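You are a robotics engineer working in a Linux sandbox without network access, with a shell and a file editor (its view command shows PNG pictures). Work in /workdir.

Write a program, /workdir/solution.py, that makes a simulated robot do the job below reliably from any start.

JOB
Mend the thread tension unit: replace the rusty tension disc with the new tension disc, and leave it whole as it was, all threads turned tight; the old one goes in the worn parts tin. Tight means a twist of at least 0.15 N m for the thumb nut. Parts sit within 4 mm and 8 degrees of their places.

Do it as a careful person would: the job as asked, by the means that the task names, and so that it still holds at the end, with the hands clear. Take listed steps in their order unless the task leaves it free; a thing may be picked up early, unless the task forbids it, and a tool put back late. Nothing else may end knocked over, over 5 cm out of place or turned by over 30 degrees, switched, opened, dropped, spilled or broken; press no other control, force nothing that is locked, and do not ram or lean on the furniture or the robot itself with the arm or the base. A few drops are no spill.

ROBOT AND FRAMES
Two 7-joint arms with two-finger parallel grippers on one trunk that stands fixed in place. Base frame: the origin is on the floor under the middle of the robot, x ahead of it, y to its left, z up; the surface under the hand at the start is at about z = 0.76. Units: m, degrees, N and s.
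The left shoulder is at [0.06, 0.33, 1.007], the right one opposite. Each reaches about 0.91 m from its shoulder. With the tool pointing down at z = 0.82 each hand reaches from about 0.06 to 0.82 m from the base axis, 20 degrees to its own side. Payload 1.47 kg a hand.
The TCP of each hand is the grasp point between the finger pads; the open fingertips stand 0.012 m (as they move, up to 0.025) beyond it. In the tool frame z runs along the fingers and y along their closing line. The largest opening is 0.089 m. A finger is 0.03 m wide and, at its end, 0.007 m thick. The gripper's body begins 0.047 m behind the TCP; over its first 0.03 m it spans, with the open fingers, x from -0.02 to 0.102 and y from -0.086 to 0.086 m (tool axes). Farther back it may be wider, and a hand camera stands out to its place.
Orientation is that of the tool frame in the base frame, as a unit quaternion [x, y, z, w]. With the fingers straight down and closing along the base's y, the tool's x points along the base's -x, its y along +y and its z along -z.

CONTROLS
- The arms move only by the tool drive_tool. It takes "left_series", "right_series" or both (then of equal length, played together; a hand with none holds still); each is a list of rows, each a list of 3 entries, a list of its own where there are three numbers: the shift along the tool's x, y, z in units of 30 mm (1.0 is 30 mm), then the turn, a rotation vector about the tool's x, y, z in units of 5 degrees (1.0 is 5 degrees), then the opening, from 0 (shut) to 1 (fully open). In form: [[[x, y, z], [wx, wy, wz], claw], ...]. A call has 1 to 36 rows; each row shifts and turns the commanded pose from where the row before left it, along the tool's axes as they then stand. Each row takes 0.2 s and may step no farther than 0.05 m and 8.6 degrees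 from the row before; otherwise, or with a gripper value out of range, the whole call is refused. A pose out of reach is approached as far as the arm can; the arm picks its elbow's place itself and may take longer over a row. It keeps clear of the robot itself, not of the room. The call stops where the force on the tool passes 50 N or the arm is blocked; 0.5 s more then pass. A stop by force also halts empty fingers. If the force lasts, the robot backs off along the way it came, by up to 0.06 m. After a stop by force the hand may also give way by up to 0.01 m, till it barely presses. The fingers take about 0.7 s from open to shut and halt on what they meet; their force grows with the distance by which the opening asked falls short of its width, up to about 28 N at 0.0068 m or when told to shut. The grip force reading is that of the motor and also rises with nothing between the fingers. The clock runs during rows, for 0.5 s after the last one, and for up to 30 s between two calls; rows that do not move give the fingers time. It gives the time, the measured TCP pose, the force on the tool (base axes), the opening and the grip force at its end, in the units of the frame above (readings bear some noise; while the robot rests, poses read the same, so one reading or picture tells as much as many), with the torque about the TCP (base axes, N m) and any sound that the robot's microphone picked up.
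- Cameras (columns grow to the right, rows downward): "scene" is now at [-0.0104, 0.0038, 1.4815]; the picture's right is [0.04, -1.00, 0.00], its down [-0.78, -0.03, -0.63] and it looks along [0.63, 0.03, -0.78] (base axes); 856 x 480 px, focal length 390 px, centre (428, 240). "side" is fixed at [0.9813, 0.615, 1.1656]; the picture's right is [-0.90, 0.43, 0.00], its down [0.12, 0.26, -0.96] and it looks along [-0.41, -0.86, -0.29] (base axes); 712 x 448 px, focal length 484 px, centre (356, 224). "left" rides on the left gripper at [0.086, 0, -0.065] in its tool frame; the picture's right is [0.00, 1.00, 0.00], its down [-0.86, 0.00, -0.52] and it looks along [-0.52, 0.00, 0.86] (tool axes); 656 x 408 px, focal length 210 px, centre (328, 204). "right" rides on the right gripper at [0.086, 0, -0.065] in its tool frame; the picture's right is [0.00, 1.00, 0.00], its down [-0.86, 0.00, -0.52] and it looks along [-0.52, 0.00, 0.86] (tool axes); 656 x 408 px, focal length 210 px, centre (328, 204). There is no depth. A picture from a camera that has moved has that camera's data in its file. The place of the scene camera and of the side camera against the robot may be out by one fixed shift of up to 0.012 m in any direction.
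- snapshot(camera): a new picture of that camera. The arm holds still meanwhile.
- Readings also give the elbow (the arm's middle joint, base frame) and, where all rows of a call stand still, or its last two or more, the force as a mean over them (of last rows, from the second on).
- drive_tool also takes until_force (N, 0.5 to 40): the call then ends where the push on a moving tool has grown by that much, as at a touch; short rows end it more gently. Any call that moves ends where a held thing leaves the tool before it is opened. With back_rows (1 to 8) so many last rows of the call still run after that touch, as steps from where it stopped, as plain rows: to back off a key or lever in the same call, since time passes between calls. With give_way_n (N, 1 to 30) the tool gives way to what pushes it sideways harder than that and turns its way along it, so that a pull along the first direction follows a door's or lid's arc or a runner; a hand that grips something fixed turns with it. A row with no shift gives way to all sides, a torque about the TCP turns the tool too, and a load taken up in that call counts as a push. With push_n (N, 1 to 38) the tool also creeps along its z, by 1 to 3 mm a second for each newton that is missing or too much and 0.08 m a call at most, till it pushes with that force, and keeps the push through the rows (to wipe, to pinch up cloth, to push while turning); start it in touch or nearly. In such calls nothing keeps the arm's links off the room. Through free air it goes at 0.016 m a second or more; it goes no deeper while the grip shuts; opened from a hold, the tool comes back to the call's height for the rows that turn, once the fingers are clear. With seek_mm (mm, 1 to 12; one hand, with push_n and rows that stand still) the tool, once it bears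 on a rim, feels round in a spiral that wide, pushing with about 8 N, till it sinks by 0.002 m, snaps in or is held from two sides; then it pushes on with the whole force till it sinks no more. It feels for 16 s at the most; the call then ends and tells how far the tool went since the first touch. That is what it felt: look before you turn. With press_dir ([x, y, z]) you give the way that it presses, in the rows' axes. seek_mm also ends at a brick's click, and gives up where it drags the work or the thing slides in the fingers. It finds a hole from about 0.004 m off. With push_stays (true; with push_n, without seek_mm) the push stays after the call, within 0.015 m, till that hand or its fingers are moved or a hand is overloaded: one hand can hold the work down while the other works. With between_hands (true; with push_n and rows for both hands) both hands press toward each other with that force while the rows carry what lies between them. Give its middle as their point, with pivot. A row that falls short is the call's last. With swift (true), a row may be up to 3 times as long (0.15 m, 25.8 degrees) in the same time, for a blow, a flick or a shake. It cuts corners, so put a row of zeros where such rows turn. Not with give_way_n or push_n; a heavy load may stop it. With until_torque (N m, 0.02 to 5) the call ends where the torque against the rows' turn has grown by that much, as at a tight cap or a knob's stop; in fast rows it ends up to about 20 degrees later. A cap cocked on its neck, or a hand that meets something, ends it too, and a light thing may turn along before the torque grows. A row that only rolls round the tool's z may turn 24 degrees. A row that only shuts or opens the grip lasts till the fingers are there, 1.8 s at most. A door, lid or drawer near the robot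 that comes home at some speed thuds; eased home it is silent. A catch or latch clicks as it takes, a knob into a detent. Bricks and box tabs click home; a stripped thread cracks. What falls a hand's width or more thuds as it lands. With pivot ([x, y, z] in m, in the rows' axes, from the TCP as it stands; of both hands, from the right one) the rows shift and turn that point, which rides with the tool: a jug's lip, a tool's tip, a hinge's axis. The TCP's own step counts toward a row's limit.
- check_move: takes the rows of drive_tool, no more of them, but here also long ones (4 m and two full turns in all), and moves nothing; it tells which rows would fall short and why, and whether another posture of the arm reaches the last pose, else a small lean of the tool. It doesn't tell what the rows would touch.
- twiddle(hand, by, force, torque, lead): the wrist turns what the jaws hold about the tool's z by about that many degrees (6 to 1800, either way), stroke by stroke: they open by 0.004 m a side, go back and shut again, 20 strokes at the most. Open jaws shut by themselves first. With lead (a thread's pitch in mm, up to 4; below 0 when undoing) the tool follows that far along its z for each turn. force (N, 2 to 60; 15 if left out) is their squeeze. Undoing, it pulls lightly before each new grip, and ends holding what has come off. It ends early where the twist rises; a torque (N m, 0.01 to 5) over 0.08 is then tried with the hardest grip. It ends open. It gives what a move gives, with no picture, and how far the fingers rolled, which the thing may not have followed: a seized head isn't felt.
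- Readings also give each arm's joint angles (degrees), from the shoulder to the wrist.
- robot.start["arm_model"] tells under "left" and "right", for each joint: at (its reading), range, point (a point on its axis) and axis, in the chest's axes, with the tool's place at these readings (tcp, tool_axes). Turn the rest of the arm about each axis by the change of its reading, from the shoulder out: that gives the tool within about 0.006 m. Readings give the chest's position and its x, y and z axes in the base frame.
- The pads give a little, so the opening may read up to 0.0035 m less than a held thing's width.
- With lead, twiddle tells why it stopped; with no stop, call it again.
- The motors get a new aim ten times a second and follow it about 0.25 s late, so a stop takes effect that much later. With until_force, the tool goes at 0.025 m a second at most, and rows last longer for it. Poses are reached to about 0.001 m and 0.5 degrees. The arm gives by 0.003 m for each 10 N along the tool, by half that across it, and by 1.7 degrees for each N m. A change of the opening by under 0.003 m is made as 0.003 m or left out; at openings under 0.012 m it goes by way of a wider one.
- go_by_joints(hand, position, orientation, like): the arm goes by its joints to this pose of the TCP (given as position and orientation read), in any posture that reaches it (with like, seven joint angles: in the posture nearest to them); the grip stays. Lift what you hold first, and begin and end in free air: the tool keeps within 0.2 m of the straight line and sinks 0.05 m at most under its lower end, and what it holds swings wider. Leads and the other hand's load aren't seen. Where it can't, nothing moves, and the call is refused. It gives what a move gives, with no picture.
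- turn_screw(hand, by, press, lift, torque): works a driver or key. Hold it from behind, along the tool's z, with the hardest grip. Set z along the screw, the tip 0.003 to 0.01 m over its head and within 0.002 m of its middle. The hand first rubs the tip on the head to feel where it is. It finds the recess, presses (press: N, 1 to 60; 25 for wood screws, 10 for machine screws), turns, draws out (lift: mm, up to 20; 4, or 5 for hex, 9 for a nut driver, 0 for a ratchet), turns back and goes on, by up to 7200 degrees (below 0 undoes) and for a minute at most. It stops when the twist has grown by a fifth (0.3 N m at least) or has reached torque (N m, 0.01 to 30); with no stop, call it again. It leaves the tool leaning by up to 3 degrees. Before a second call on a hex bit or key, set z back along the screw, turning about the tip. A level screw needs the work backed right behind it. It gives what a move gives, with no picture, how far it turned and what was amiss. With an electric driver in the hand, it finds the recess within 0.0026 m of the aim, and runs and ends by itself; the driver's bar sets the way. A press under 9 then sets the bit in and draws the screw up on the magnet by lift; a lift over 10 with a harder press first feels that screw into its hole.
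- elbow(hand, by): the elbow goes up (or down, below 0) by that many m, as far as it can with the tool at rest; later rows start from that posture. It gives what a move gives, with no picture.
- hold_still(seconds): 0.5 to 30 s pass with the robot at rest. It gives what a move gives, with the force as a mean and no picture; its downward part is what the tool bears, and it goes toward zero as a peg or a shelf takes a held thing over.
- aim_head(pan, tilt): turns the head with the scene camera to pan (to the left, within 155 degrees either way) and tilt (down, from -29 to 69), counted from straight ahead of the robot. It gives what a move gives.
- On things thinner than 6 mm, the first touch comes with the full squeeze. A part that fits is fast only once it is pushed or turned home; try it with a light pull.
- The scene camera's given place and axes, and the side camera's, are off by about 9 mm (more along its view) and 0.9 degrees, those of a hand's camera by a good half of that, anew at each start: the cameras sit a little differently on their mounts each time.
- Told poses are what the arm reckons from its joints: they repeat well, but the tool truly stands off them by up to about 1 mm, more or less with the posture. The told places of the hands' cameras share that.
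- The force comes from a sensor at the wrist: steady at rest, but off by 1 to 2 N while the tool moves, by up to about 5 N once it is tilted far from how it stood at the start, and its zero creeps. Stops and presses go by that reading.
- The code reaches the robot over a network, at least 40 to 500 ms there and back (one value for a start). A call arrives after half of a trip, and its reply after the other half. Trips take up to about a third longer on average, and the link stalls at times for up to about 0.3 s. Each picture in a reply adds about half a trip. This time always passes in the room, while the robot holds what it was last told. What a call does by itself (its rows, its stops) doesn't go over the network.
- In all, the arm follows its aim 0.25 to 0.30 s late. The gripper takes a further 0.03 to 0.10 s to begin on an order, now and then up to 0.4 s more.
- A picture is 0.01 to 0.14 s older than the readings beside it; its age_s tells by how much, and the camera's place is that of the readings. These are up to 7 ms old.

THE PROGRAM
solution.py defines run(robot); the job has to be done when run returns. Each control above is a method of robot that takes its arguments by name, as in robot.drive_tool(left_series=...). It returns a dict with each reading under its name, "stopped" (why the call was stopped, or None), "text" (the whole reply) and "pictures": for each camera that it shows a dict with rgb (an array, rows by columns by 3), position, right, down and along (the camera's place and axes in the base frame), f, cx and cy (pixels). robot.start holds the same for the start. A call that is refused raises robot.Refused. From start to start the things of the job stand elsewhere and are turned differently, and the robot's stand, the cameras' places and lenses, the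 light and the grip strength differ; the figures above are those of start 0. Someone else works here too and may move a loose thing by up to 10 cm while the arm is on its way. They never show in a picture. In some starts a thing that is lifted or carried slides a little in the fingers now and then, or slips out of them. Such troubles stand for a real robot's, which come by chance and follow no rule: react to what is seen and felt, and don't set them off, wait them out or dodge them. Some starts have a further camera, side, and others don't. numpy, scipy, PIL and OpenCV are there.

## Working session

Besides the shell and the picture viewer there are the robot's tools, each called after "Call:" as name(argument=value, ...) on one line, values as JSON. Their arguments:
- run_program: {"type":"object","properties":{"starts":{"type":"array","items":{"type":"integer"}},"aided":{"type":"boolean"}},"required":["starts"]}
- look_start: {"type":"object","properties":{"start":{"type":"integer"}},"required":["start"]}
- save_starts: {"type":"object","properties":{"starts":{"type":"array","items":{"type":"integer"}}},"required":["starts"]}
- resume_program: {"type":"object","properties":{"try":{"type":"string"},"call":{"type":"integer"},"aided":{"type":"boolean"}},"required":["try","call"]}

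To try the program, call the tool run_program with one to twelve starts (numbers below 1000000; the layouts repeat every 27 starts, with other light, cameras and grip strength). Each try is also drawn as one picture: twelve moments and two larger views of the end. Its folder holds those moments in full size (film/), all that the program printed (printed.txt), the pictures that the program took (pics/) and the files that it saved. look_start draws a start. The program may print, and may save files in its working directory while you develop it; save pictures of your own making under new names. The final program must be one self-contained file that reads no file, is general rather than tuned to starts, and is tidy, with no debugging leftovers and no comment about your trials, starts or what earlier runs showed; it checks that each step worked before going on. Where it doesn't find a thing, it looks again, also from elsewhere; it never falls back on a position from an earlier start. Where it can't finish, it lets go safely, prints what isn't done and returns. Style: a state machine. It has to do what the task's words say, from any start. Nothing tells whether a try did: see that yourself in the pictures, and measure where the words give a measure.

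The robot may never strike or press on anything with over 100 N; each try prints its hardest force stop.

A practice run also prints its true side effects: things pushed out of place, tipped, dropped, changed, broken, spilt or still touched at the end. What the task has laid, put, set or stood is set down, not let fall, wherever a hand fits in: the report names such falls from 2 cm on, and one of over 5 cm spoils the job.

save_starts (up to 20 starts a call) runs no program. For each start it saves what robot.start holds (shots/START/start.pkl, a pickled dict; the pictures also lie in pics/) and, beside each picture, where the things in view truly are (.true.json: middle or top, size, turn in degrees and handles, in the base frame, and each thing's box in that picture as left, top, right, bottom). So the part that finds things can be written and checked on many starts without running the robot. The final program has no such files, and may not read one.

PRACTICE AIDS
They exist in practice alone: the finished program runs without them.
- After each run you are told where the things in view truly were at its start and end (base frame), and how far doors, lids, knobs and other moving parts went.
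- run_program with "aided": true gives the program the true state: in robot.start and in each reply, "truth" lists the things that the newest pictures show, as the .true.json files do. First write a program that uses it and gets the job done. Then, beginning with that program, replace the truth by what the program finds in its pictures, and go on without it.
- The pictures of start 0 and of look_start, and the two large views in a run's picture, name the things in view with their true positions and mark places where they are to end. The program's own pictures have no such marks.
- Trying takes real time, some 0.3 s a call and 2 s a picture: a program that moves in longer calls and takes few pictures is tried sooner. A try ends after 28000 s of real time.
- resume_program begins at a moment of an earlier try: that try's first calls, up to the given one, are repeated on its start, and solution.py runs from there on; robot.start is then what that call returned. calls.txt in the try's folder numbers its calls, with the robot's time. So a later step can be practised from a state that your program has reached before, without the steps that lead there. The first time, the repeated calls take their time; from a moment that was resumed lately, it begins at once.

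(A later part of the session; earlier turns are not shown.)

Call:
run_program(starts=[58,59,60,62,63,65,68,69,71,72], aided=true)

```text
start 58: the program ran to its end; ended at 1025 s after 572 calls; force stops 0; side effects: none; picture: runs/029_start58/film.png
truly, at the start (base frame, m): tension block middle [0.71, 0.08, 0.796], turned -96.0 degrees; new tension disc middle [0.593, 0.071, 0.764], turned -24.0 degrees; brass pressure disc middle [0.71, 0.08, 0.803], turned -96.0 degrees; tension spring middle [0.71, 0.08, 0.812], turned -96.0 degrees; thumb nut middle [0.71, 0.08, 0.83], turned -96.0 degrees; rusty tension disc middle [0.71, 0.08, 0.795], turned -96.0 degrees; worn parts tin top [0.552, 0.184, 0.764], turned -96.0 degrees; worn parts tin middle [0.552, 0.184, 0.771], turned -96.0 degrees; felt offcut middle [0.688, 0.24, 0.765], turned -20.0 degrees; scrap tray middle [0.7, 0.24, 0.775], turned -90.0 degrees; felt offcut middle [0.715, 0.274, 0.765], turned -90.0 degrees; felt offcut middle [0.712, 0.206, 0.765], turned 50.0 degrees
truly, at the end (base frame, m): tension block middle [0.712, 0.079, 0.796], turned -96.0 degrees; new tension disc middle [0.712, 0.079, 0.795], turned 5.0 degrees; brass pressure disc middle [0.712, 0.079, 0.803], turned -76.0 degrees; tension spring middle [0.713, 0.078, 0.812], turned -81.0 degrees; thumb nut middle [0.584, -0.062, 0.767], turned 112.0 degrees; rusty tension disc middle [0.553, 0.183, 0.768], turned -123.0 degrees; worn parts tin top [0.552, 0.184, 0.764], turned -96.0 degrees; worn parts tin middle [0.552, 0.184, 0.771], turned -96.0 degrees; felt offcut middle [0.712, 0.206, 0.765], turned 50.0 degrees; felt offcut middle [0.688, 0.24, 0.765], turned -20.0 degrees; scrap tray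 middle [0.7, 0.24, 0.775], turned -90.0 degrees; speed slider middle [0.895, 0.05, 0.983], slid to 0.0 (shut 0.0, open 0.04); felt offcut middle [0.715, 0.274, 0.765], turned -90.0 degrees; stitch length dial middle [0.894, -0.099, 0.978], turned to -20.0 degrees (shut -60.0, open 60.0); bobbin cover middle [0.873, 0.16, 0.829], slid to 0.0 (shut 0.0, open 0.034); stitch pattern dial middle [0.894, -0.099, 0.895], turned to -60.0 degrees (shut -60.0, open 60.0)
truly, parts that move: reverse button slides from 0 (shut) to 3 (open) mm: -0 at the start, -0 to -0 on the way, -0 at the end; start stop button slides from 0 (shut) to 3 (open) mm: -0 at the start, -0 to -0 on the way, -0 at the end; bobbin cover slides from 0 (shut) to 34 (open) mm: 0 at the start, 0 to 0 on the way, 0 at the end; speed slider slides from 0 (shut) to 40 (open) mm: 0 at the start, 0 to 0 on the way, 0 at the end; accessory drawer slides from 0 (shut) to 65 (open) mm: 0 at the start, 0 to 0 on the way, 0 at the end; presser foot lever turns from 0 (shut) to 55 (open) degrees: -0 at the start, -0 to -0 on the way, -0 at the end; power switch slides from 0 (shut) to 22 (open) mm: 0 at the start, 0 to 0 on the way, 0 at the end; stitch pattern dial turns from -60 (shut) to 60 (open) degrees: -60 at the start, -60 to -60 on the way, -60 at the end
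PUT_ASIDE: the thumb nut is not in the fingers
PUT_ASIDE: the spring is not in the fingers
PUT_ASIDE: the pressure disc is not in the fingers
FIT: the new disc is not in the fingers
FIT: the pressure disc is not in the fingers
FIT: the thumb nut is not in the fingers
SEARCH: the hand did not get to its place (out of reach)
SEARCH: the hand did not get to its place (out of reach)
SEARCH: the hand did not get to its place (out of reach)
GRASP: the thumb nut is not in the fingers
SEARCH: the hand did not get to its place (out of reach)
SEARCH: the hand did not get to its place (out of reach)
SEARCH: the hand did not get to its place (out of reach)
SEARCH: the hand did not get to its place (out of reach)
GRASP: the thumb nut is not in the fingers
SEARCH: the hand did not get to its place (out of reach)
SEARCH: the hand did not get to its place (out of reach)
SEARCH: the hand did not get to its place (out of reach)
SEARCH: the hand did not get to its place (out of reach)
SEARCH: the hand did not get to its place (out of reach)
SEARCH: the hand did not get to its place (out of reach)
SEARCH: the hand did not get to its place (out of reach)
SEARCH: the hand did not get to its place (out of reach)
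SEARCH: the hand did not get to its place (out of reach)
SEARCH: the hand did not get to its place (out of reach)
SEARCH: the hand did not get to its place (out of reach)
SEARCH: the hand did not get to its place (out of reach)
SEARCH: the hand did not get to its place (out of reach)
SEARCH: the hand did not get to its place (out of reach)
SEARCH: the hand did not get to its place (out of reach)
SEARCH: the hand did not get to its place (out of reach)
Stopped: too many steps have failed. Not done: fit the thumb nut, tighten the thumb nut.

start 59: the program ran to its end; ended at 531 s after 240 calls; force stops 0; side effects: none; picture: runs/029_start59/film.png
truly, at the start (base frame, m): tension block middle [0.659, -0.157, 0.796], turned -93.0 degrees; new tension disc middle [0.506, -0.048, 0.764], turned -29.0 degrees; brass pressure disc middle [0.659, -0.157, 0.803], turned -93.0 degrees; tension spring middle [0.659, -0.157, 0.812], turned -93.0 degrees; thumb nut middle [0.659, -0.157, 0.83], turned -93.0 degrees; rusty tension disc middle [0.659, -0.157, 0.795], turned -93.0 degrees; worn parts tin top [0.514, 0.085, 0.764], turned -73.0 degrees; worn parts tin middle [0.514, 0.085, 0.771], turned -73.0 degrees; felt offcut middle [0.638, 0.09, 0.765], turned -20.0 degrees; scrap tray middle [0.65, 0.09, 0.775], turned -90.0 degrees; felt offcut middle [0.665, 0.124, 0.765], turned -90.0 degrees; felt offcut middle [0.662, 0.056, 0.765], turned 50.0 degrees; reverse button middle [0.85, 0.017, 0.978], slid to -0.0 (shut 0.0, open 0.003); stitch length dial middle [0.844, -0.249, 0.978], turned to -20.0 degrees (shut -60.0, open 60.0); start stop button middle [0.85, 0.017, 0.942], slid to -0.0 (shut 0.0, open 0.003); felt patch middle [0.77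, -0.415, 0.761], turned -85.0 degrees
truly, at the end (base frame, m): tension block middle [0.659, -0.157, 0.796], turned -94.0 degrees; new tension disc middle [0.659, -0.157, 0.795], turned -71.0 degrees; brass pressure disc middle [0.659, -0.157, 0.803], turned -101.0 degrees; tension spring middle [0.659, -0.157, 0.812], turned -92.0 degrees; thumb nut middle [0.659, -0.157, 0.83], turned -33.0 degrees; rusty tension disc middle [0.515, 0.086, 0.768], turned -47.0 degrees; worn parts tin top [0.514, 0.085, 0.764], turned -73.0 degrees; stitch length dial middle [0.844, -0.249, 0.978], turned to -20.0 degrees (shut -60.0, open 60.0); speed slider middle [0.845, -0.1, 0.983], slid to 0.0 (shut 0.0, open 0.04); stitch pattern dial middle [0.844, -0.249, 0.895], turned to -60.0 degrees (shut -60.0, open 60.0); power switch middle [0.805, -0.239, 0.796], slid to 0.0 (shut 0.0, open 0.022); bobbin winder lever middle [0.887, -0.208, 1.043], slid to -0.0 (shut 0.0, open 0.02); bobbin winder shaft middle [0.895, -0.26, 1.039], turned to 0.0 degrees (shut 0.0, open 360.0); felt offcut middle [0.662, 0.056, 0.765], turned 50.0 degrees; worn parts tin middle [0.514, 0.085, 0.771], turned -73.0 degrees; reverse button middle [0.85, 0.017, 0.978], slid to -0.0 (shut 0.0, open 0.003)
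truly, parts that move: reverse button slides from 0 (shut) to 3 (open) mm: -0 at the start, -0 to -0 on the way, -0 at the end; stitch length dial turns from -60 (shut) to 60 (open) degrees: -20 at the start, -20 to -20 on the way, -20 at the end; start stop button slides from 0 (shut) to 3 (open) mm: -0 at the start, -0 to -0 on the way, -0 at the end; bobbin winder shaft turns from 0 (shut) to 360 (open) degrees: 0 at the start, 0 to 0 on the way, 0 at the end; stitch pattern dial turns from -60 (shut) to 60 (open) degrees: -60 at the start, -60 to -60 on the way, -60 at the end; bobbin winder lever slides from 0 (shut) to 20 (open) mm: -0 at the start, -0 to -0 on the way, -0 at the end; handwheel turns from 0 (shut) to 360 (open) degrees: -0 at the start, -0 to -0 on the way, -0 at the end; speed slider slides from 0 (shut) to 40 (open) mm: 0 at the start, 0 to 0 on the way, 0 at the end
FIT: the pressure disc is not in the fingers
GRASP: the thumb nut is not in the fingers
GRASP: the thumb nut is not in the fingers
The tension unit is mended.

start 60: the program ran to its end; ended at 521 s after 253 calls; force stops 0; side effects: none; picture: runs/029_start60/film.png
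truly, at the start (base frame, m): tension block middle [0.703, -0.281, 0.796], turned -43.0 degrees; new tension disc middle [0.723, -0.102, 0.764], turned -34.0 degrees; brass pressure disc middle [0.703, -0.281, 0.803], turned -43.0 degrees; tension spring middle [0.703, -0.281, 0.812], turned -43.0 degrees; thumb nut middle [0.703, -0.281, 0.83], turned -43.0 degrees; rusty tension disc middle [0.703, -0.281, 0.795], turned -43.0 degrees; worn parts tin top [0.567, 0.031, 0.764], turned -61.0 degrees; worn parts tin middle [0.567, 0.031, 0.771], turned -61.0 degrees; felt offcut middle [0.688, 0.09, 0.765], turned -20.0 degrees
truly, at the end (base frame, m): tension block middle [0.701, -0.281, 0.796], turned -43.0 degrees; new tension disc middle [0.701, -0.281, 0.795], turned -21.0 degrees; brass pressure disc middle [0.701, -0.281, 0.803], turned -52.0 degrees; tension spring middle [0.701, -0.28, 0.812], turned -60.0 degrees; thumb nut middle [0.701, -0.281, 0.83], turned -11.0 degrees; rusty tension disc middle [0.565, 0.03, 0.768], turned 28.0 degrees; worn parts tin top [0.567, 0.031, 0.764], turned -61.0 degrees; stitch length dial middle [0.894, -0.249, 0.978], turned to -20.0 degrees (shut -60.0, open 60.0); stitch pattern dial middle [0.894, -0.249, 0.895], turned to -60.0 degrees (shut -60.0, open 60.0); bobbin winder shaft middle [0.945, -0.26, 1.039], turned to 0.0 degrees (shut 0.0, open 360.0); bobbin winder lever middle [0.937, -0.208, 1.043], slid to -0.0 (shut 0.0, open 0.02); speed slider middle [0.895, -0.1, 0.983], slid to 0.0 (shut 0.0, open 0.04); felt patch middle [0.82, -0.415, 0.761], turned -85.0 degrees; handwheel middle [0.955, -0.32, 0.975], turned to -0.0 degrees (shut 0.0, open 360.0); worn parts tin middle [0.567, 0.031, 0.771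], turned -61.0 degrees; lint roller middle [0.869, -0.504, 0.785], turned 1.0 degrees
truly, parts that move: stitch length dial turns from -60 (shut) to 60 (open) degrees: -20 at the start, -20 to -20 on the way, -20 at the end; stitch pattern dial turns from -60 (shut) to 60 (open) degrees: -60 at the start, -60 to -60 on the way, -60 at the end; bobbin winder shaft turns from 0 (shut) to 360 (open) degrees: 0 at the start, 0 to 0 on the way, 0 at the end; bobbin winder lever slides from 0 (shut) to 20 (open) mm: -0 at the start, -0 to -0 on the way, -0 at the end; handwheel turns from 0 (shut) to 360 (open) degrees: -0 at the start, -0 to -0 on the way, -0 at the end; power switch slides from 0 (shut) to 22 (open) mm: 0 at the start, 0 to 0 on the way, 0 at the end; speed slider slides from 0 (shut) to 40 (open) mm: 0 at the start, 0 to 0 on the way, 0 at the end; accessory drawer slides from 0 (shut) to 65 (open) mm: 0 at the start, 0 to 0 on the way, 0 at the end
TAKE_OFF: the pressure disc is not in the fingers
GRASP: something is in the way of the fingers
FIT: the spring is not in the fingers
The tension unit is mended.

start 62: the program ran to its end; ended at 428 s after 228 calls; force stops 0; side effects: none; picture: runs/029_start62/film.png
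truly, at the start (base frame, m): tension block middle [0.582, -0.112, 0.796], turned -100.0 degrees; new tension disc middle [0.692, 0.076, 0.764], turned -31.0 degrees; brass pressure disc middle [0.582, -0.112, 0.803], turned -100.0 degrees; tension spring middle [0.582, -0.112, 0.812], turned -100.0 degrees; thumb nut middle [0.582, -0.112, 0.83], turned -100.0 degrees; rusty tension disc middle [0.582, -0.112, 0.795], turned -100.0 degrees; worn parts tin top [0.579, 0.215, 0.764], turned -91.0 degrees; worn parts tin middle [0.579, 0.215, 0.771], turned -91.0 degrees
truly, at the end (base frame, m): tension block middle [0.579, -0.11, 0.796], turned -103.0 degrees; new tension disc middle [0.579, -0.11, 0.795], turned -55.0 degrees; brass pressure disc middle [0.579, -0.111, 0.803], turned -60.0 degrees; tension spring middle [0.58, -0.11, 0.812], turned -96.0 degrees; thumb nut middle [0.579, -0.11, 0.83], turned 172.0 degrees; rusty tension disc middle [0.582, 0.215, 0.768], turned -104.0 degrees; worn parts tin top [0.579, 0.215, 0.764], turned -91.0 degrees; worn parts tin middle [0.579, 0.215, 0.771], turned -91.0 degrees; felt offcut middle [0.712, 0.156, 0.765], turned 50.0 degrees; felt offcut middle [0.688, 0.19, 0.765], turned -20.0 degrees; scrap tray middle [0.7, 0.19, 0.775], turned -90.0 degrees; speed slider middle [0.895, 0.0, 0.983], slid to 0.0 (shut 0.0, open 0.04); felt offcut middle [0.715, 0.224, 0.765], turned -90.0 degrees; stitch length dial middle [0.894, -0.149, 0.978], turned to -20.0 degrees (shut -60.0, open 60.0); stitch pattern dial middle [0.894, -0.149, 0.895], turned to -60.0 degrees (shut -60.0, open 60.0); power switch middle [0.855, -0.139, 0.796], slid to 0.0 (shut 0.0, open 0.022)
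truly, parts that move: reverse button slides from 0 (shut) to 3 (open) mm: -0 at the start, -0 to -0 on the way, -0 at the end; start stop button slides from 0 (shut) to 3 (open) mm: -0 at the start, -0 to -0 on the way, -0 at the end; stitch length dial turns from -60 (shut) to 60 (open) degrees: -20 at the start, -20 to -20 on the way, -20 at the end; speed slider slides from 0 (shut) to 40 (open) mm: 0 at the start, 0 to 0 on the way, 0 at the end; power switch slides from 0 (shut) to 22 (open) mm: 0 at the start, 0 to 0 on the way, 0 at the end; stitch pattern dial turns from -60 (shut) to 60 (open) degrees: -60 at the start, -60 to -60 on the way, -60 at the end; accessory drawer slides from 0 (shut) to 65 (open) mm: 0 at the start, 0 to 0 on the way, 0 at the end; bobbin cover slides from 0 (shut) to 34 (open) mm: 0 at the start, 0 to 0 on the way, 0 at the end
TAKE_OFF: the pressure disc is not in the fingers
GRASP: the pressure disc is not in the fingers
The tension unit is mended.

start 63: the program ran to its end; ended at 680 s after 345 calls; force stops 0; side effects: none; picture: runs/029_start63/film.png
truly, at the start (base frame, m): tension block middle [0.468, 0.09, 0.796], turned -135.0 degrees; new tension disc middle [0.589, 0.104, 0.764], turned -87.0 degrees; brass pressure disc middle [0.468, 0.09, 0.803], turned -135.0 degrees; tension spring middle [0.468, 0.09, 0.812], turned -135.0 degrees; thumb nut middle [0.468, 0.09, 0.83], turned -135.0 degrees; rusty tension disc middle [0.468, 0.09, 0.795], turned -135.0 degrees; worn parts tin top [0.467, 0.24, 0.764], turned -124.0 degrees; worn parts tin middle [0.467, 0.24, 0.771], turned -124.0 degrees; felt offcut middle [0.588, 0.24, 0.765], turned -20.0 degrees; scrap tray middle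 [0.6, 0.24, 0.775], turned -90.0 degrees; felt offcut middle [0.615, 0.274, 0.765], turned -90.0 degrees; stitch length dial middle [0.794, -0.099, 0.978], turned to -20.0 degrees (shut -60.0, open 60.0); felt offcut middle [0.612, 0.206, 0.765], turned 50.0 degrees; speed slider middle [0.795, 0.05, 0.983], slid to 0.0 (shut 0.0, open 0.04)
truly, at the end (base frame, m): tension block middle [0.467, 0.087, 0.796], turned -126.0 degrees; new tension disc middle [0.467, 0.087, 0.795], turned -90.0 degrees; brass pressure disc middle [0.467, 0.087, 0.803], turned -128.0 degrees; tension spring middle [0.467, 0.087, 0.812], turned -128.0 degrees; thumb nut middle [0.467, 0.087, 0.83], turned -67.0 degrees; rusty tension disc middle [0.47, 0.24, 0.768], turned 149.0 degrees; worn parts tin top [0.467, 0.24, 0.764], turned -124.0 degrees; worn parts tin middle [0.467, 0.24, 0.771], turned -124.0 degrees; felt offcut middle [0.588, 0.24, 0.765], turned -20.0 degrees; scrap tray middle [0.6, 0.24, 0.775], turned -90.0 degrees; felt offcut middle [0.612, 0.206, 0.765], turned 50.0 degrees; felt offcut middle [0.615, 0.274, 0.765], turned -90.0 degrees; reverse button middle [0.8, 0.167, 0.978], slid to -0.0 (shut 0.0, open 0.003); start stop button middle [0.8, 0.167, 0.942], slid to -0.0 (shut 0.0, open 0.003); speed slider middle [0.795, 0.05, 0.983], slid to 0.0 (shut 0.0, open 0.04); bobbin cover middle [0.773, 0.16, 0.829], slid to 0.0 (shut 0.0, open 0.034)
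truly, parts that move: stitch length dial turns from -60 (shut) to 60 (open) degrees: -20 at the start, -20 to -20 on the way, -20 at the end; speed slider slides from 0 (shut) to 40 (open) mm: 0 at the start, 0 to 0 on the way, 0 at the end; reverse button slides from 0 (shut) to 3 (open) mm: -0 at the start, -0 to -0 on the way, -0 at the end; start stop button slides from 0 (shut) to 3 (open) mm: -0 at the start, -0 to -0 on the way, -0 at the end; bobbin cover slides from 0 (shut) to 34 (open) mm: 0 at the start, 0 to 0 on the way, 0 at the end; needle bar slides from 0 (shut) to 28 (open) mm: 0.1 at the start, 0.1 to 0.1 on the way, 0.1 at the end; accessory drawer slides from 0 (shut) to 65 (open) mm: 0 at the start, 0 to 0 on the way, 0 at the end; power switch slides from 0 (shut) to 22 (open) mm: 0 at the start, 0 to 0 on the way, 0 at the end
PUT_ASIDE: the thumb nut is not in the fingers
PUT_ASIDE: the thumb nut is not in the fingers
GRASP: the thumb nut is not in the fingers
PUT_ASIDE: the thumb nut is not in the fingers
FIT: the pressure disc is not in the fingers
FIT: the thumb nut is not in the fingers
The tension unit is mended.

start 65: the program ran to its end; ended at 446 s after 220 calls; force stops 0; side effects: none; picture: runs/029_start65/film.png
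truly, at the start (base frame, m): tension block middle [0.727, -0.141, 0.796], turned -96.0 degrees; new tension disc middle [0.742, -0.301, 0.764], turned -13.0 degrees; brass pressure disc middle [0.727, -0.141, 0.803], turned -96.0 degrees; tension spring middle [0.727, -0.141, 0.812], turned -96.0 degrees; thumb nut middle [0.727, -0.141, 0.83], turned -96.0 degrees; rusty tension disc middle [0.727, -0.141, 0.795], turned -96.0 degrees; worn parts tin top [0.612, 0.04, 0.764], turned -69.0 degrees; worn parts tin middle [0.612, 0.04, 0.771], turned -69.0 degrees
truly, at the end (base frame, m): tension block middle [0.729, -0.141, 0.796], turned -95.0 degrees; new tension disc middle [0.729, -0.141, 0.795], turned -27.0 degrees; brass pressure disc middle [0.729, -0.142, 0.803], turned -92.0 degrees; tension spring middle [0.729, -0.141, 0.812], turned -88.0 degrees; thumb nut middle [0.729, -0.141, 0.83], turned -14.0 degrees; rusty tension disc middle [0.613, 0.04, 0.768], turned -48.0 degrees; worn parts tin top [0.612, 0.04, 0.764], turned -69.0 degrees; worn parts tin middle [0.612, 0.04, 0.771], turned -69.0 degrees; speed slider middle [0.945, -0.15, 0.983], slid to 0.0 (shut 0.0, open 0.04); felt offcut middle [0.762, 0.006, 0.765], turned 50.0 degrees; felt offcut middle [0.738, 0.04, 0.765], turned -20.0 degrees; scrap tray middle [0.75, 0.04, 0.775], turned -90.0 degrees; stitch length dial middle [0.944, -0.299, 0.978], turned to -20.0 degrees (shut -60.0, open 60.0); reverse button middle [0.95, -0.033, 0.978], slid to -0.0 (shut 0.0, open 0.003); start stop button middle [0.95, -0.033, 0.942], slid to -0.0 (shut 0.0, open 0.003); stitch pattern dial middle [0.944, -0.299, 0.895], turned to -60.0 degrees (shut -60.0, open 60.0)
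truly, parts that move: stitch length dial turns from -60 (shut) to 60 (open) degrees: -20 at the start, -20 to -20 on the way, -20 at the end; stitch pattern dial turns from -60 (shut) to 60 (open) degrees: -60 at the start, -60 to -60 on the way, -60 at the end; bobbin winder lever slides from 0 (shut) to 20 (open) mm: -0 at the start, -0 to -0 on the way, -0 at the end; speed slider slides from 0 (shut) to 40 (open) mm: 0 at the start, 0 to 0 on the way, 0 at the end; bobbin winder shaft turns from 0 (shut) to 360 (open) degrees: 0 at the start, 0 to 0 on the way, 0 at the end; reverse button slides from 0 (shut) to 3 (open) mm: -0 at the start, -0 to -0 on the way, -0 at the end; start stop button slides from 0 (shut) to 3 (open) mm: -0 at the start, -0 to -0 on the way, -0 at the end; bobbin cover slides from 0 (shut) to 34 (open) mm: 0 at the start, 0 to 0 on the way, 0 at the end
PUT_ASIDE: the thumb nut is not in the fingers
TAKE_OFF: the pressure disc is not in the fingers
The tension unit is mended.

start 68: the program ran to its end; ended at 727 s after 341 calls; force stops 0; side effects: none; picture: runs/029_start68/film.png
truly, at the start (base frame, m): tension block middle [0.629, -0.172, 0.796], turned -137.0 degrees; new tension disc middle [0.754, -0.08, 0.764], turned 116.0 degrees; brass pressure disc middle [0.629, -0.172, 0.803], turned -137.0 degrees; tension spring middle [0.629, -0.172, 0.812], turned -137.0 degrees; thumb nut middle [0.629, -0.172, 0.83], turned -137.0 degrees; rusty tension disc middle [0.629, -0.172, 0.795], turned -137.0 degrees; worn parts tin top [0.559, -0.008, 0.764], turned -77.0 degrees; worn parts tin middle [0.559, -0.008, 0.771], turned -77.0 degrees; felt offcut middle [0.688, 0.09, 0.765], turned -20.0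 degrees; scrap tray middle [0.7, 0.09, 0.775], turned -90.0 degrees; felt offcut middle [0.712, 0.056, 0.765], turned 50.0 degrees; felt offcut middle [0.715, 0.124, 0.765], turned -90.0 degrees
truly, at the end (base frame, m): tension block middle [0.63, -0.172, 0.796], turned -138.0 degrees; new tension disc middle [0.63, -0.171, 0.795], turned 146.0 degrees; brass pressure disc middle [0.63, -0.172, 0.803], turned -134.0 degrees; thumb nut middle [0.63, -0.172, 0.83], turned -157.0 degrees; rusty tension disc middle [0.561, -0.008, 0.768], turned -92.0 degrees; worn parts tin top [0.559, -0.008, 0.764], turned -77.0 degrees; worn parts tin middle [0.559, -0.008, 0.771], turned -77.0 degrees; stitch length dial middle [0.894, -0.249, 0.978], turned to -20.0 degrees (shut -60.0, open 60.0); stitch pattern dial middle [0.894, -0.249, 0.895], turned to -60.0 degrees (shut -60.0, open 60.0); felt offcut middle [0.712, 0.056, 0.765], turned 50.0 degrees; felt offcut middle [0.688, 0.09, 0.765], turned -20.0 degrees; bobbin winder lever middle [0.937, -0.208, 1.043], slid to -0.0 (shut 0.0, open 0.02); scrap tray middle [0.7, 0.09, 0.775], turned -90.0 degrees; bobbin winder shaft middle [0.945, -0.26, 1.039], turned to 0.0 degrees (shut 0.0, open 360.0); reverse button middle [0.9, 0.017, 0.978], slid to -0.0 (shut 0.0, open 0.003); felt patch middle [0.82, -0.415, 0.761], turned -85.0 degrees
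truly, parts that move: stitch length dial turns from -60 (shut) to 60 (open) degrees: -20 at the start, -20 to -20 on the way, -20 at the end; stitch pattern dial turns from -60 (shut) to 60 (open) degrees: -60 at the start, -60 to -60 on the way, -60 at the end; bobbin winder shaft turns from 0 (shut) to 360 (open) degrees: 0 at the start, 0 to 0 on the way, 0 at the end; bobbin winder lever slides from 0 (shut) to 20 (open) mm: -0 at the start, -0 to -0 on the way, -0 at the end; handwheel turns from 0 (shut) to 360 (open) degrees: -0 at the start, -0 to -0 on the way, -0 at the end; speed slider slides from 0 (shut) to 40 (open) mm: 0 at the start, 0 to 0 on the way, 0 at the end; power switch slides from 0 (shut) to 22 (open) mm: 0 at the start, 0 to 0 on the way, 0 at the end; accessory drawer slides from 0 (shut) to 65 (open) mm: 0 at the start, 0 to 0 on the way, 0 at the end
PUT_ASIDE: the thumb nut is not in the fingers
TAKE_OFF: the spring is not in the fingers
TAKE_OFF: the spring is not in the fingers
PUT_ASIDE: the spring is not in the fingers
DISCARD: the rusty disc is not in the fingers
GRASP: the new disc is not in the fingers
PUT_ASIDE: the new disc is not in the fingers
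GRASP: the new disc is not in the fingers
The tension unit is mended.

start 69: the program ran to its end; ended at 658 s after 336 calls; force stops 0; side effects: none; picture: runs/029_start69/film.png
truly, at the start (base frame, m): tension block middle [0.52, 0.035, 0.796], turned -61.0 degrees; new tension disc middle [0.529, -0.153, 0.764], turned 140.0 degrees; brass pressure disc middle [0.52, 0.035, 0.803], turned -61.0 degrees; tension spring middle [0.52, 0.035, 0.812], turned -61.0 degrees; thumb nut middle [0.52, 0.035, 0.83], turned -61.0 degrees; rusty tension disc middle [0.52, 0.035, 0.795], turned -61.0 degrees; worn parts tin top [0.545, 0.174, 0.764], turned -96.0 degrees; worn parts tin middle [0.545, 0.174, 0.771], turned -96.0 degrees; felt offcut middle [0.638, 0.19, 0.765], turned -20.0 degrees; scrap tray middle [0.65, 0.19, 0.775], turned -90.0 degrees; felt offcut middle [0.662, 0.156, 0.765], turned 50.0 degrees; felt offcut middle [0.665, 0.224, 0.765], turned -90.0 degrees; stitch length dial middle [0.844, -0.149, 0.978], turned to -20.0 degrees (shut -60.0, open 60.0); reverse button middle [0.85, 0.117, 0.978], slid to -0.0 (shut 0.0, open 0.003); start stop button middle [0.85, 0.117, 0.942], slid to -0.0 (shut 0.0, open 0.003); stitch pattern dial middle [0.844, -0.149, 0.895], turned to -60.0 degrees (shut -60.0, open 60.0)
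truly, at the end (base frame, m): tension block middle [0.518, 0.034, 0.796], turned -63.0 degrees; new tension disc middle [0.518, 0.034, 0.795], turned 164.0 degrees; brass pressure disc middle [0.518, 0.034, 0.803], turned -58.0 degrees; tension spring middle [0.517, 0.033, 0.812], turned 122.0 degrees; thumb nut middle [0.518, 0.034, 0.83], turned 160.0 degrees; rusty tension disc middle [0.548, 0.173, 0.768], turned -78.0 degrees; worn parts tin top [0.545, 0.174, 0.764], turned -96.0 degrees; worn parts tin middle [0.545, 0.174, 0.771], turned -96.0 degrees; felt offcut middle [0.638, 0.19, 0.765], turned -20.0 degrees; scrap tray middle [0.65, 0.19, 0.775], turned -90.0 degrees; felt offcut middle [0.662, 0.156, 0.765], turned 50.0 degrees; felt offcut middle [0.665, 0.224, 0.765], turned -90.0 degrees; reverse button middle [0.85, 0.117, 0.978], slid to -0.0 (shut 0.0, open 0.003); start stop button middle [0.85, 0.117, 0.942], slid to -0.0 (shut 0.0, open 0.003); speed slider middle [0.845, 0.0, 0.983], slid to 0.0 (shut 0.0, open 0.04); bobbin cover middle [0.823, 0.11, 0.829], slid to 0.0 (shut 0.0, open 0.034)
truly, parts that move: stitch length dial turns from -60 (shut) to 60 (open) degrees: -20 at the start, -20 to -20 on the way, -20 at the end; reverse button slides from 0 (shut) to 3 (open) mm: -0 at the start, -0 to -0 on the way, -0 at the end; start stop button slides from 0 (shut) to 3 (open) mm: -0 at the start, -0 to -0 on the way, -0 at the end; stitch pattern dial turns from -60 (shut) to 60 (open) degrees: -60 at the start, -60 to -60 on the way, -60 at the end; bobbin cover slides from 0 (shut) to 34 (open) mm: 0 at the start, 0 to 0 on the way, 0 at the end; needle bar slides from 0 (shut) to 28 (open) mm: 0.1 at the start, 0.1 to 0.1 on the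 way, 0.1 at the end; speed slider slides from 0 (shut) to 40 (open) mm: 0 at the start, 0 to 0 on the way, 0 at the end; accessory drawer slides from 0 (shut) to 65 (open) mm: 0 at the start, 0 to 0 on the way, 0 at the end
PUT_ASIDE: the spring is not in the fingers
PUT_ASIDE: the spring is not in the fingers
PUT_ASIDE: the spring is not in the fingers
GRASP: the spring is not in the fingers
FIT: the spring is not in the fingers
GRASP: the spring is not in the fingers
The tension unit is mended.

start 71: the program ran to its end; ended at 429 s after 214 calls; force stops 0; side effects: none; picture: runs/029_start71/film.png
truly, at the start (base frame, m): tension block middle [0.654, -0.149, 0.796], turned -92.0 degrees; new tension disc middle [0.519, 0.065, 0.764], turned -138.0 degrees; brass pressure disc middle [0.654, -0.149, 0.803], turned -92.0 degrees; tension spring middle [0.654, -0.149, 0.812], turned -92.0 degrees; thumb nut middle [0.654, -0.149, 0.83], turned -92.0 degrees; rusty tension disc middle [0.654, -0.149, 0.795], turned -92.0 degrees; worn parts tin top [0.635, -0.003, 0.764], turned -140.0 degrees; worn parts tin middle [0.635, -0.003, 0.771], turned -140.0 degrees; felt offcut middle [0.688, 0.14, 0.765], turned -20.0 degrees
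truly, at the end (base frame, m): tension block middle [0.651, -0.146, 0.796], turned -91.0 degrees; new tension disc middle [0.651, -0.146, 0.795], turned -178.0 degrees; brass pressure disc middle [0.651, -0.146, 0.803], turned -96.0 degrees; tension spring middle [0.652, -0.147, 0.812], turned -72.0 degrees; thumb nut middle [0.651, -0.146, 0.83], turned -41.0 degrees; rusty tension disc middle [0.635, -0.004, 0.768], turned -102.0 degrees; worn parts tin top [0.635, -0.003, 0.764], turned -140.0 degrees; worn parts tin middle [0.635, -0.003, 0.771], turned -140.0 degrees; stitch length dial middle [0.894, -0.199, 0.978], turned to -20.0 degrees (shut -60.0, open 60.0); stitch pattern dial middle [0.894, -0.199, 0.895], turned to -60.0 degrees (shut -60.0, open 60.0); speed slider middle [0.895, -0.05, 0.983], slid to 0.0 (shut 0.0, open 0.04); power switch middle [0.855, -0.189, 0.796], slid to 0.0 (shut 0.0, open 0.022); bobbin winder lever middle [0.937, -0.158, 1.043], slid to -0.0 (shut 0.0, open 0.02); bobbin winder shaft middle [0.945, -0.21, 1.039], turned to 0.0 degrees (shut 0.0, open 360.0); felt offcut middle [0.712, 0.106, 0.765], turned 50.0 degrees; felt patch middle [0.82, -0.365, 0.761], turned -85.0 degrees
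truly, parts that move: stitch length dial turns from -60 (shut) to 60 (open) degrees: -20 at the start, -20 to -20 on the way, -20 at the end; stitch pattern dial turns from -60 (shut) to 60 (open) degrees: -60 at the start, -60 to -60 on the way, -60 at the end; bobbin winder shaft turns from 0 (shut) to 360 (open) degrees: 0 at the start, 0 to 0 on the way, 0 at the end; handwheel turns from 0 (shut) to 360 (open) degrees: -0 at the start, -0 to -0 on the way, -0 at the end; bobbin winder lever slides from 0 (shut) to 20 (open) mm: -0 at the start, -0 to -0 on the way, -0 at the end; power switch slides from 0 (shut) to 22 (open) mm: 0 at the start, 0 to 0 on the way, 0 at the end; speed slider slides from 0 (shut) to 40 (open) mm: 0 at the start, 0 to 0 on the way, 0 at the end; accessory drawer slides from 0 (shut) to 65 (open) mm: 0 at the start, 0 to 0 on the way, 0 at the end
PUT_ASIDE: the thumb nut is not in the fingers
FIT: the spring is not in the fingers
The tension unit is mended.

start 72: the program ran to its end; ended at 410 s after 207 calls; force stops 0; side effects: none; picture: runs/029_start72/film.png
truly, at the start (base frame, m): tension block middle [0.681, 0.069, 0.796], turned -51.0 degrees; new tension disc middle [0.65, -0.057, 0.764], turned -133.0 degrees; brass pressure disc middle [0.681, 0.069, 0.803], turned -51.0 degrees; tension spring middle [0.681, 0.069, 0.812], turned -51.0 degrees; thumb nut middle [0.681, 0.069, 0.83], turned -51.0 degrees; rusty tension disc middle [0.681, 0.069, 0.795], turned -51.0 degrees; worn parts tin top [0.56, 0.116, 0.764], turned -80.0 degrees; worn parts tin middle [0.56, 0.116, 0.771], turned -80.0 degrees; felt offcut middle [0.688, 0.24, 0.765], turned -20.0 degrees; scrap tray middle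 [0.7, 0.24, 0.775], turned -90.0 degrees; felt offcut middle [0.715, 0.274, 0.765], turned -90.0 degrees; felt offcut middle [0.712, 0.206, 0.765], turned 50.0 degrees
truly, at the end (base frame, m): tension block middle [0.679, 0.069, 0.796], turned -51.0 degrees; new tension disc middle [0.678, 0.069, 0.795], turned -103.0 degrees; brass pressure disc middle [0.678, 0.069, 0.803], turned -43.0 degrees; tension spring middle [0.677, 0.069, 0.812], turned -65.0 degrees; thumb nut middle [0.679, 0.069, 0.83], turned -170.0 degrees; rusty tension disc middle [0.56, 0.116, 0.768], turned -63.0 degrees; worn parts tin top [0.56, 0.116, 0.764], turned -80.0 degrees; worn parts tin middle [0.56, 0.116, 0.771], turned -80.0 degrees; felt offcut middle [0.712, 0.206, 0.765], turned 50.0 degrees; scrap tray middle [0.7, 0.24, 0.775], turned -90.0 degrees; felt offcut middle [0.715, 0.274, 0.765], turned -90.0 degrees; speed slider middle [0.895, 0.05, 0.983], slid to 0.0 (shut 0.0, open 0.04); bobbin cover middle [0.873, 0.16, 0.829], slid to 0.0 (shut 0.0, open 0.034); presser foot lever middle [0.92, 0.112, 0.909], turned to -0.0 degrees (shut 0.0, open 55.0); stitch length dial middle [0.894, -0.099, 0.978], turned to -20.0 degrees (shut -60.0, open 60.0); accessory drawer middle [0.892, 0.04, 0.788], slid to 0.0 (shut 0.0, open 0.065)
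truly, parts that move: reverse button slides from 0 (shut) to 3 (open) mm: -0 at the start, -0 to -0 on the way, -0 at the end; start stop button slides from 0 (shut) to 3 (open) mm: -0 at the start, -0 to -0 on the way, -0 at the end; bobbin cover slides from 0 (shut) to 34 (open) mm: 0 at the start, 0 to 0 on the way, 0 at the end; speed slider slides from 0 (shut) to 40 (open) mm: 0 at the start, 0 to 0 on the way, 0 at the end; accessory drawer slides from 0 (shut) to 65 (open) mm: 0 at the start, 0 to 0 on the way, 0 at the end; presser foot lever turns from 0 (shut) to 55 (open) degrees: -0 at the start, -0 to -0 on the way, -0 at the end; power switch slides from 0 (shut) to 22 (open) mm: 0 at the start, 0 to 0 on the way, 0 at the end; stitch pattern dial turns from -60 (shut) to 60 (open) degrees: -60 at the start, -60 to -60 on the way, -60 at the end
PUT_ASIDE: the pressure disc is not in the fingers
The tension unit is mended.
```

```bash
cd /workdir; wc -l src/*.py; cat lg.sh; grep -n 'out of reach' runs/029_start58/log.txt | head -5 | cut -c1-200; wc -l runs/029_start58/log.txt
```

```text
   153 src/aided.py
   358 src/aided_build.py
   210 src/arm.py
    48 src/dev.py
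    22 src/drop_test.py
    14 src/flip_test.py
   104 src/head.py
   777 src/job.py
    11 src/probe_test.py
    23 src/tip_test.py
    31 src/toss_test.py
   415 src/vision.py
    14 src/x_tip.py
  2180 total
#!/bin/bash
# lg.sh run from to  : compact log between call numbers
awk -v a=$2 -v b=$3 '/^#/{n=substr($1,2)+0} n>=a&&n<=b' /workdir/runs/$1/log.txt | sed 's/_dropping<//; s/<work//; s/drive<//; s/set_opening/open/; s/feel_to<feel_down/feel/; s/ (right hand)//; s/ (left hand)//; s/ Tz-\?0.0[0-9]//; s/ t0//g' | cut -c1-${4:-220}
250:#209 414s drive<_dropping<move<go<travel l [710.6, 80.5, 949.7] ln0.1,0.1 yw148 j-9 F[0.2, 0.2, 0.4] Tz0.00 w88.8/0 left hand out of reach, approached as far as the arm can: row 6 (row 6: the arm 
264:#221 435s drive<_dropping<move<go<travel l [711.7, 80.6, 949.6] ln0.3,-0.1 yw35 j-126 F[0.1, 0.1, 0.2] Tz-0.01 w88.8/0 left hand out of reach, approached as far as the arm can: row 1 (row 1: the a
280:#235 456s drive<_dropping<move<go<travel l [710.3, 80.7, 949.5] ln0.0,0.0 yw160 j-1 F[0.5, 0.1, 0.0] Tz0.01 w88.4/0 left hand out of reach, approached as far as the arm can: row 1 (row 1: the arm 
329:#276 534s drive<_dropping<move<go<travel l [710.8, 80.6, 949.3] ln0.1,0.1 yw161 j5 F[0.2, 0.1, 0.1] Tz0.00 w88.8/0 left hand out of reach, approached as far as the arm can: row 6 (row 6: the arm i
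343:#288 554s drive<_dropping<move<go<travel l [711.6, 81.1, 949.6] ln0.1,-0.4 yw-85 j120 F[0.4, -0.1, 0.2] Tz0.00 w88.8/0 left hand out of reach, approached as far as the arm can: row 1 (row 1: the a
675 runs/029_start58/log.txt
```

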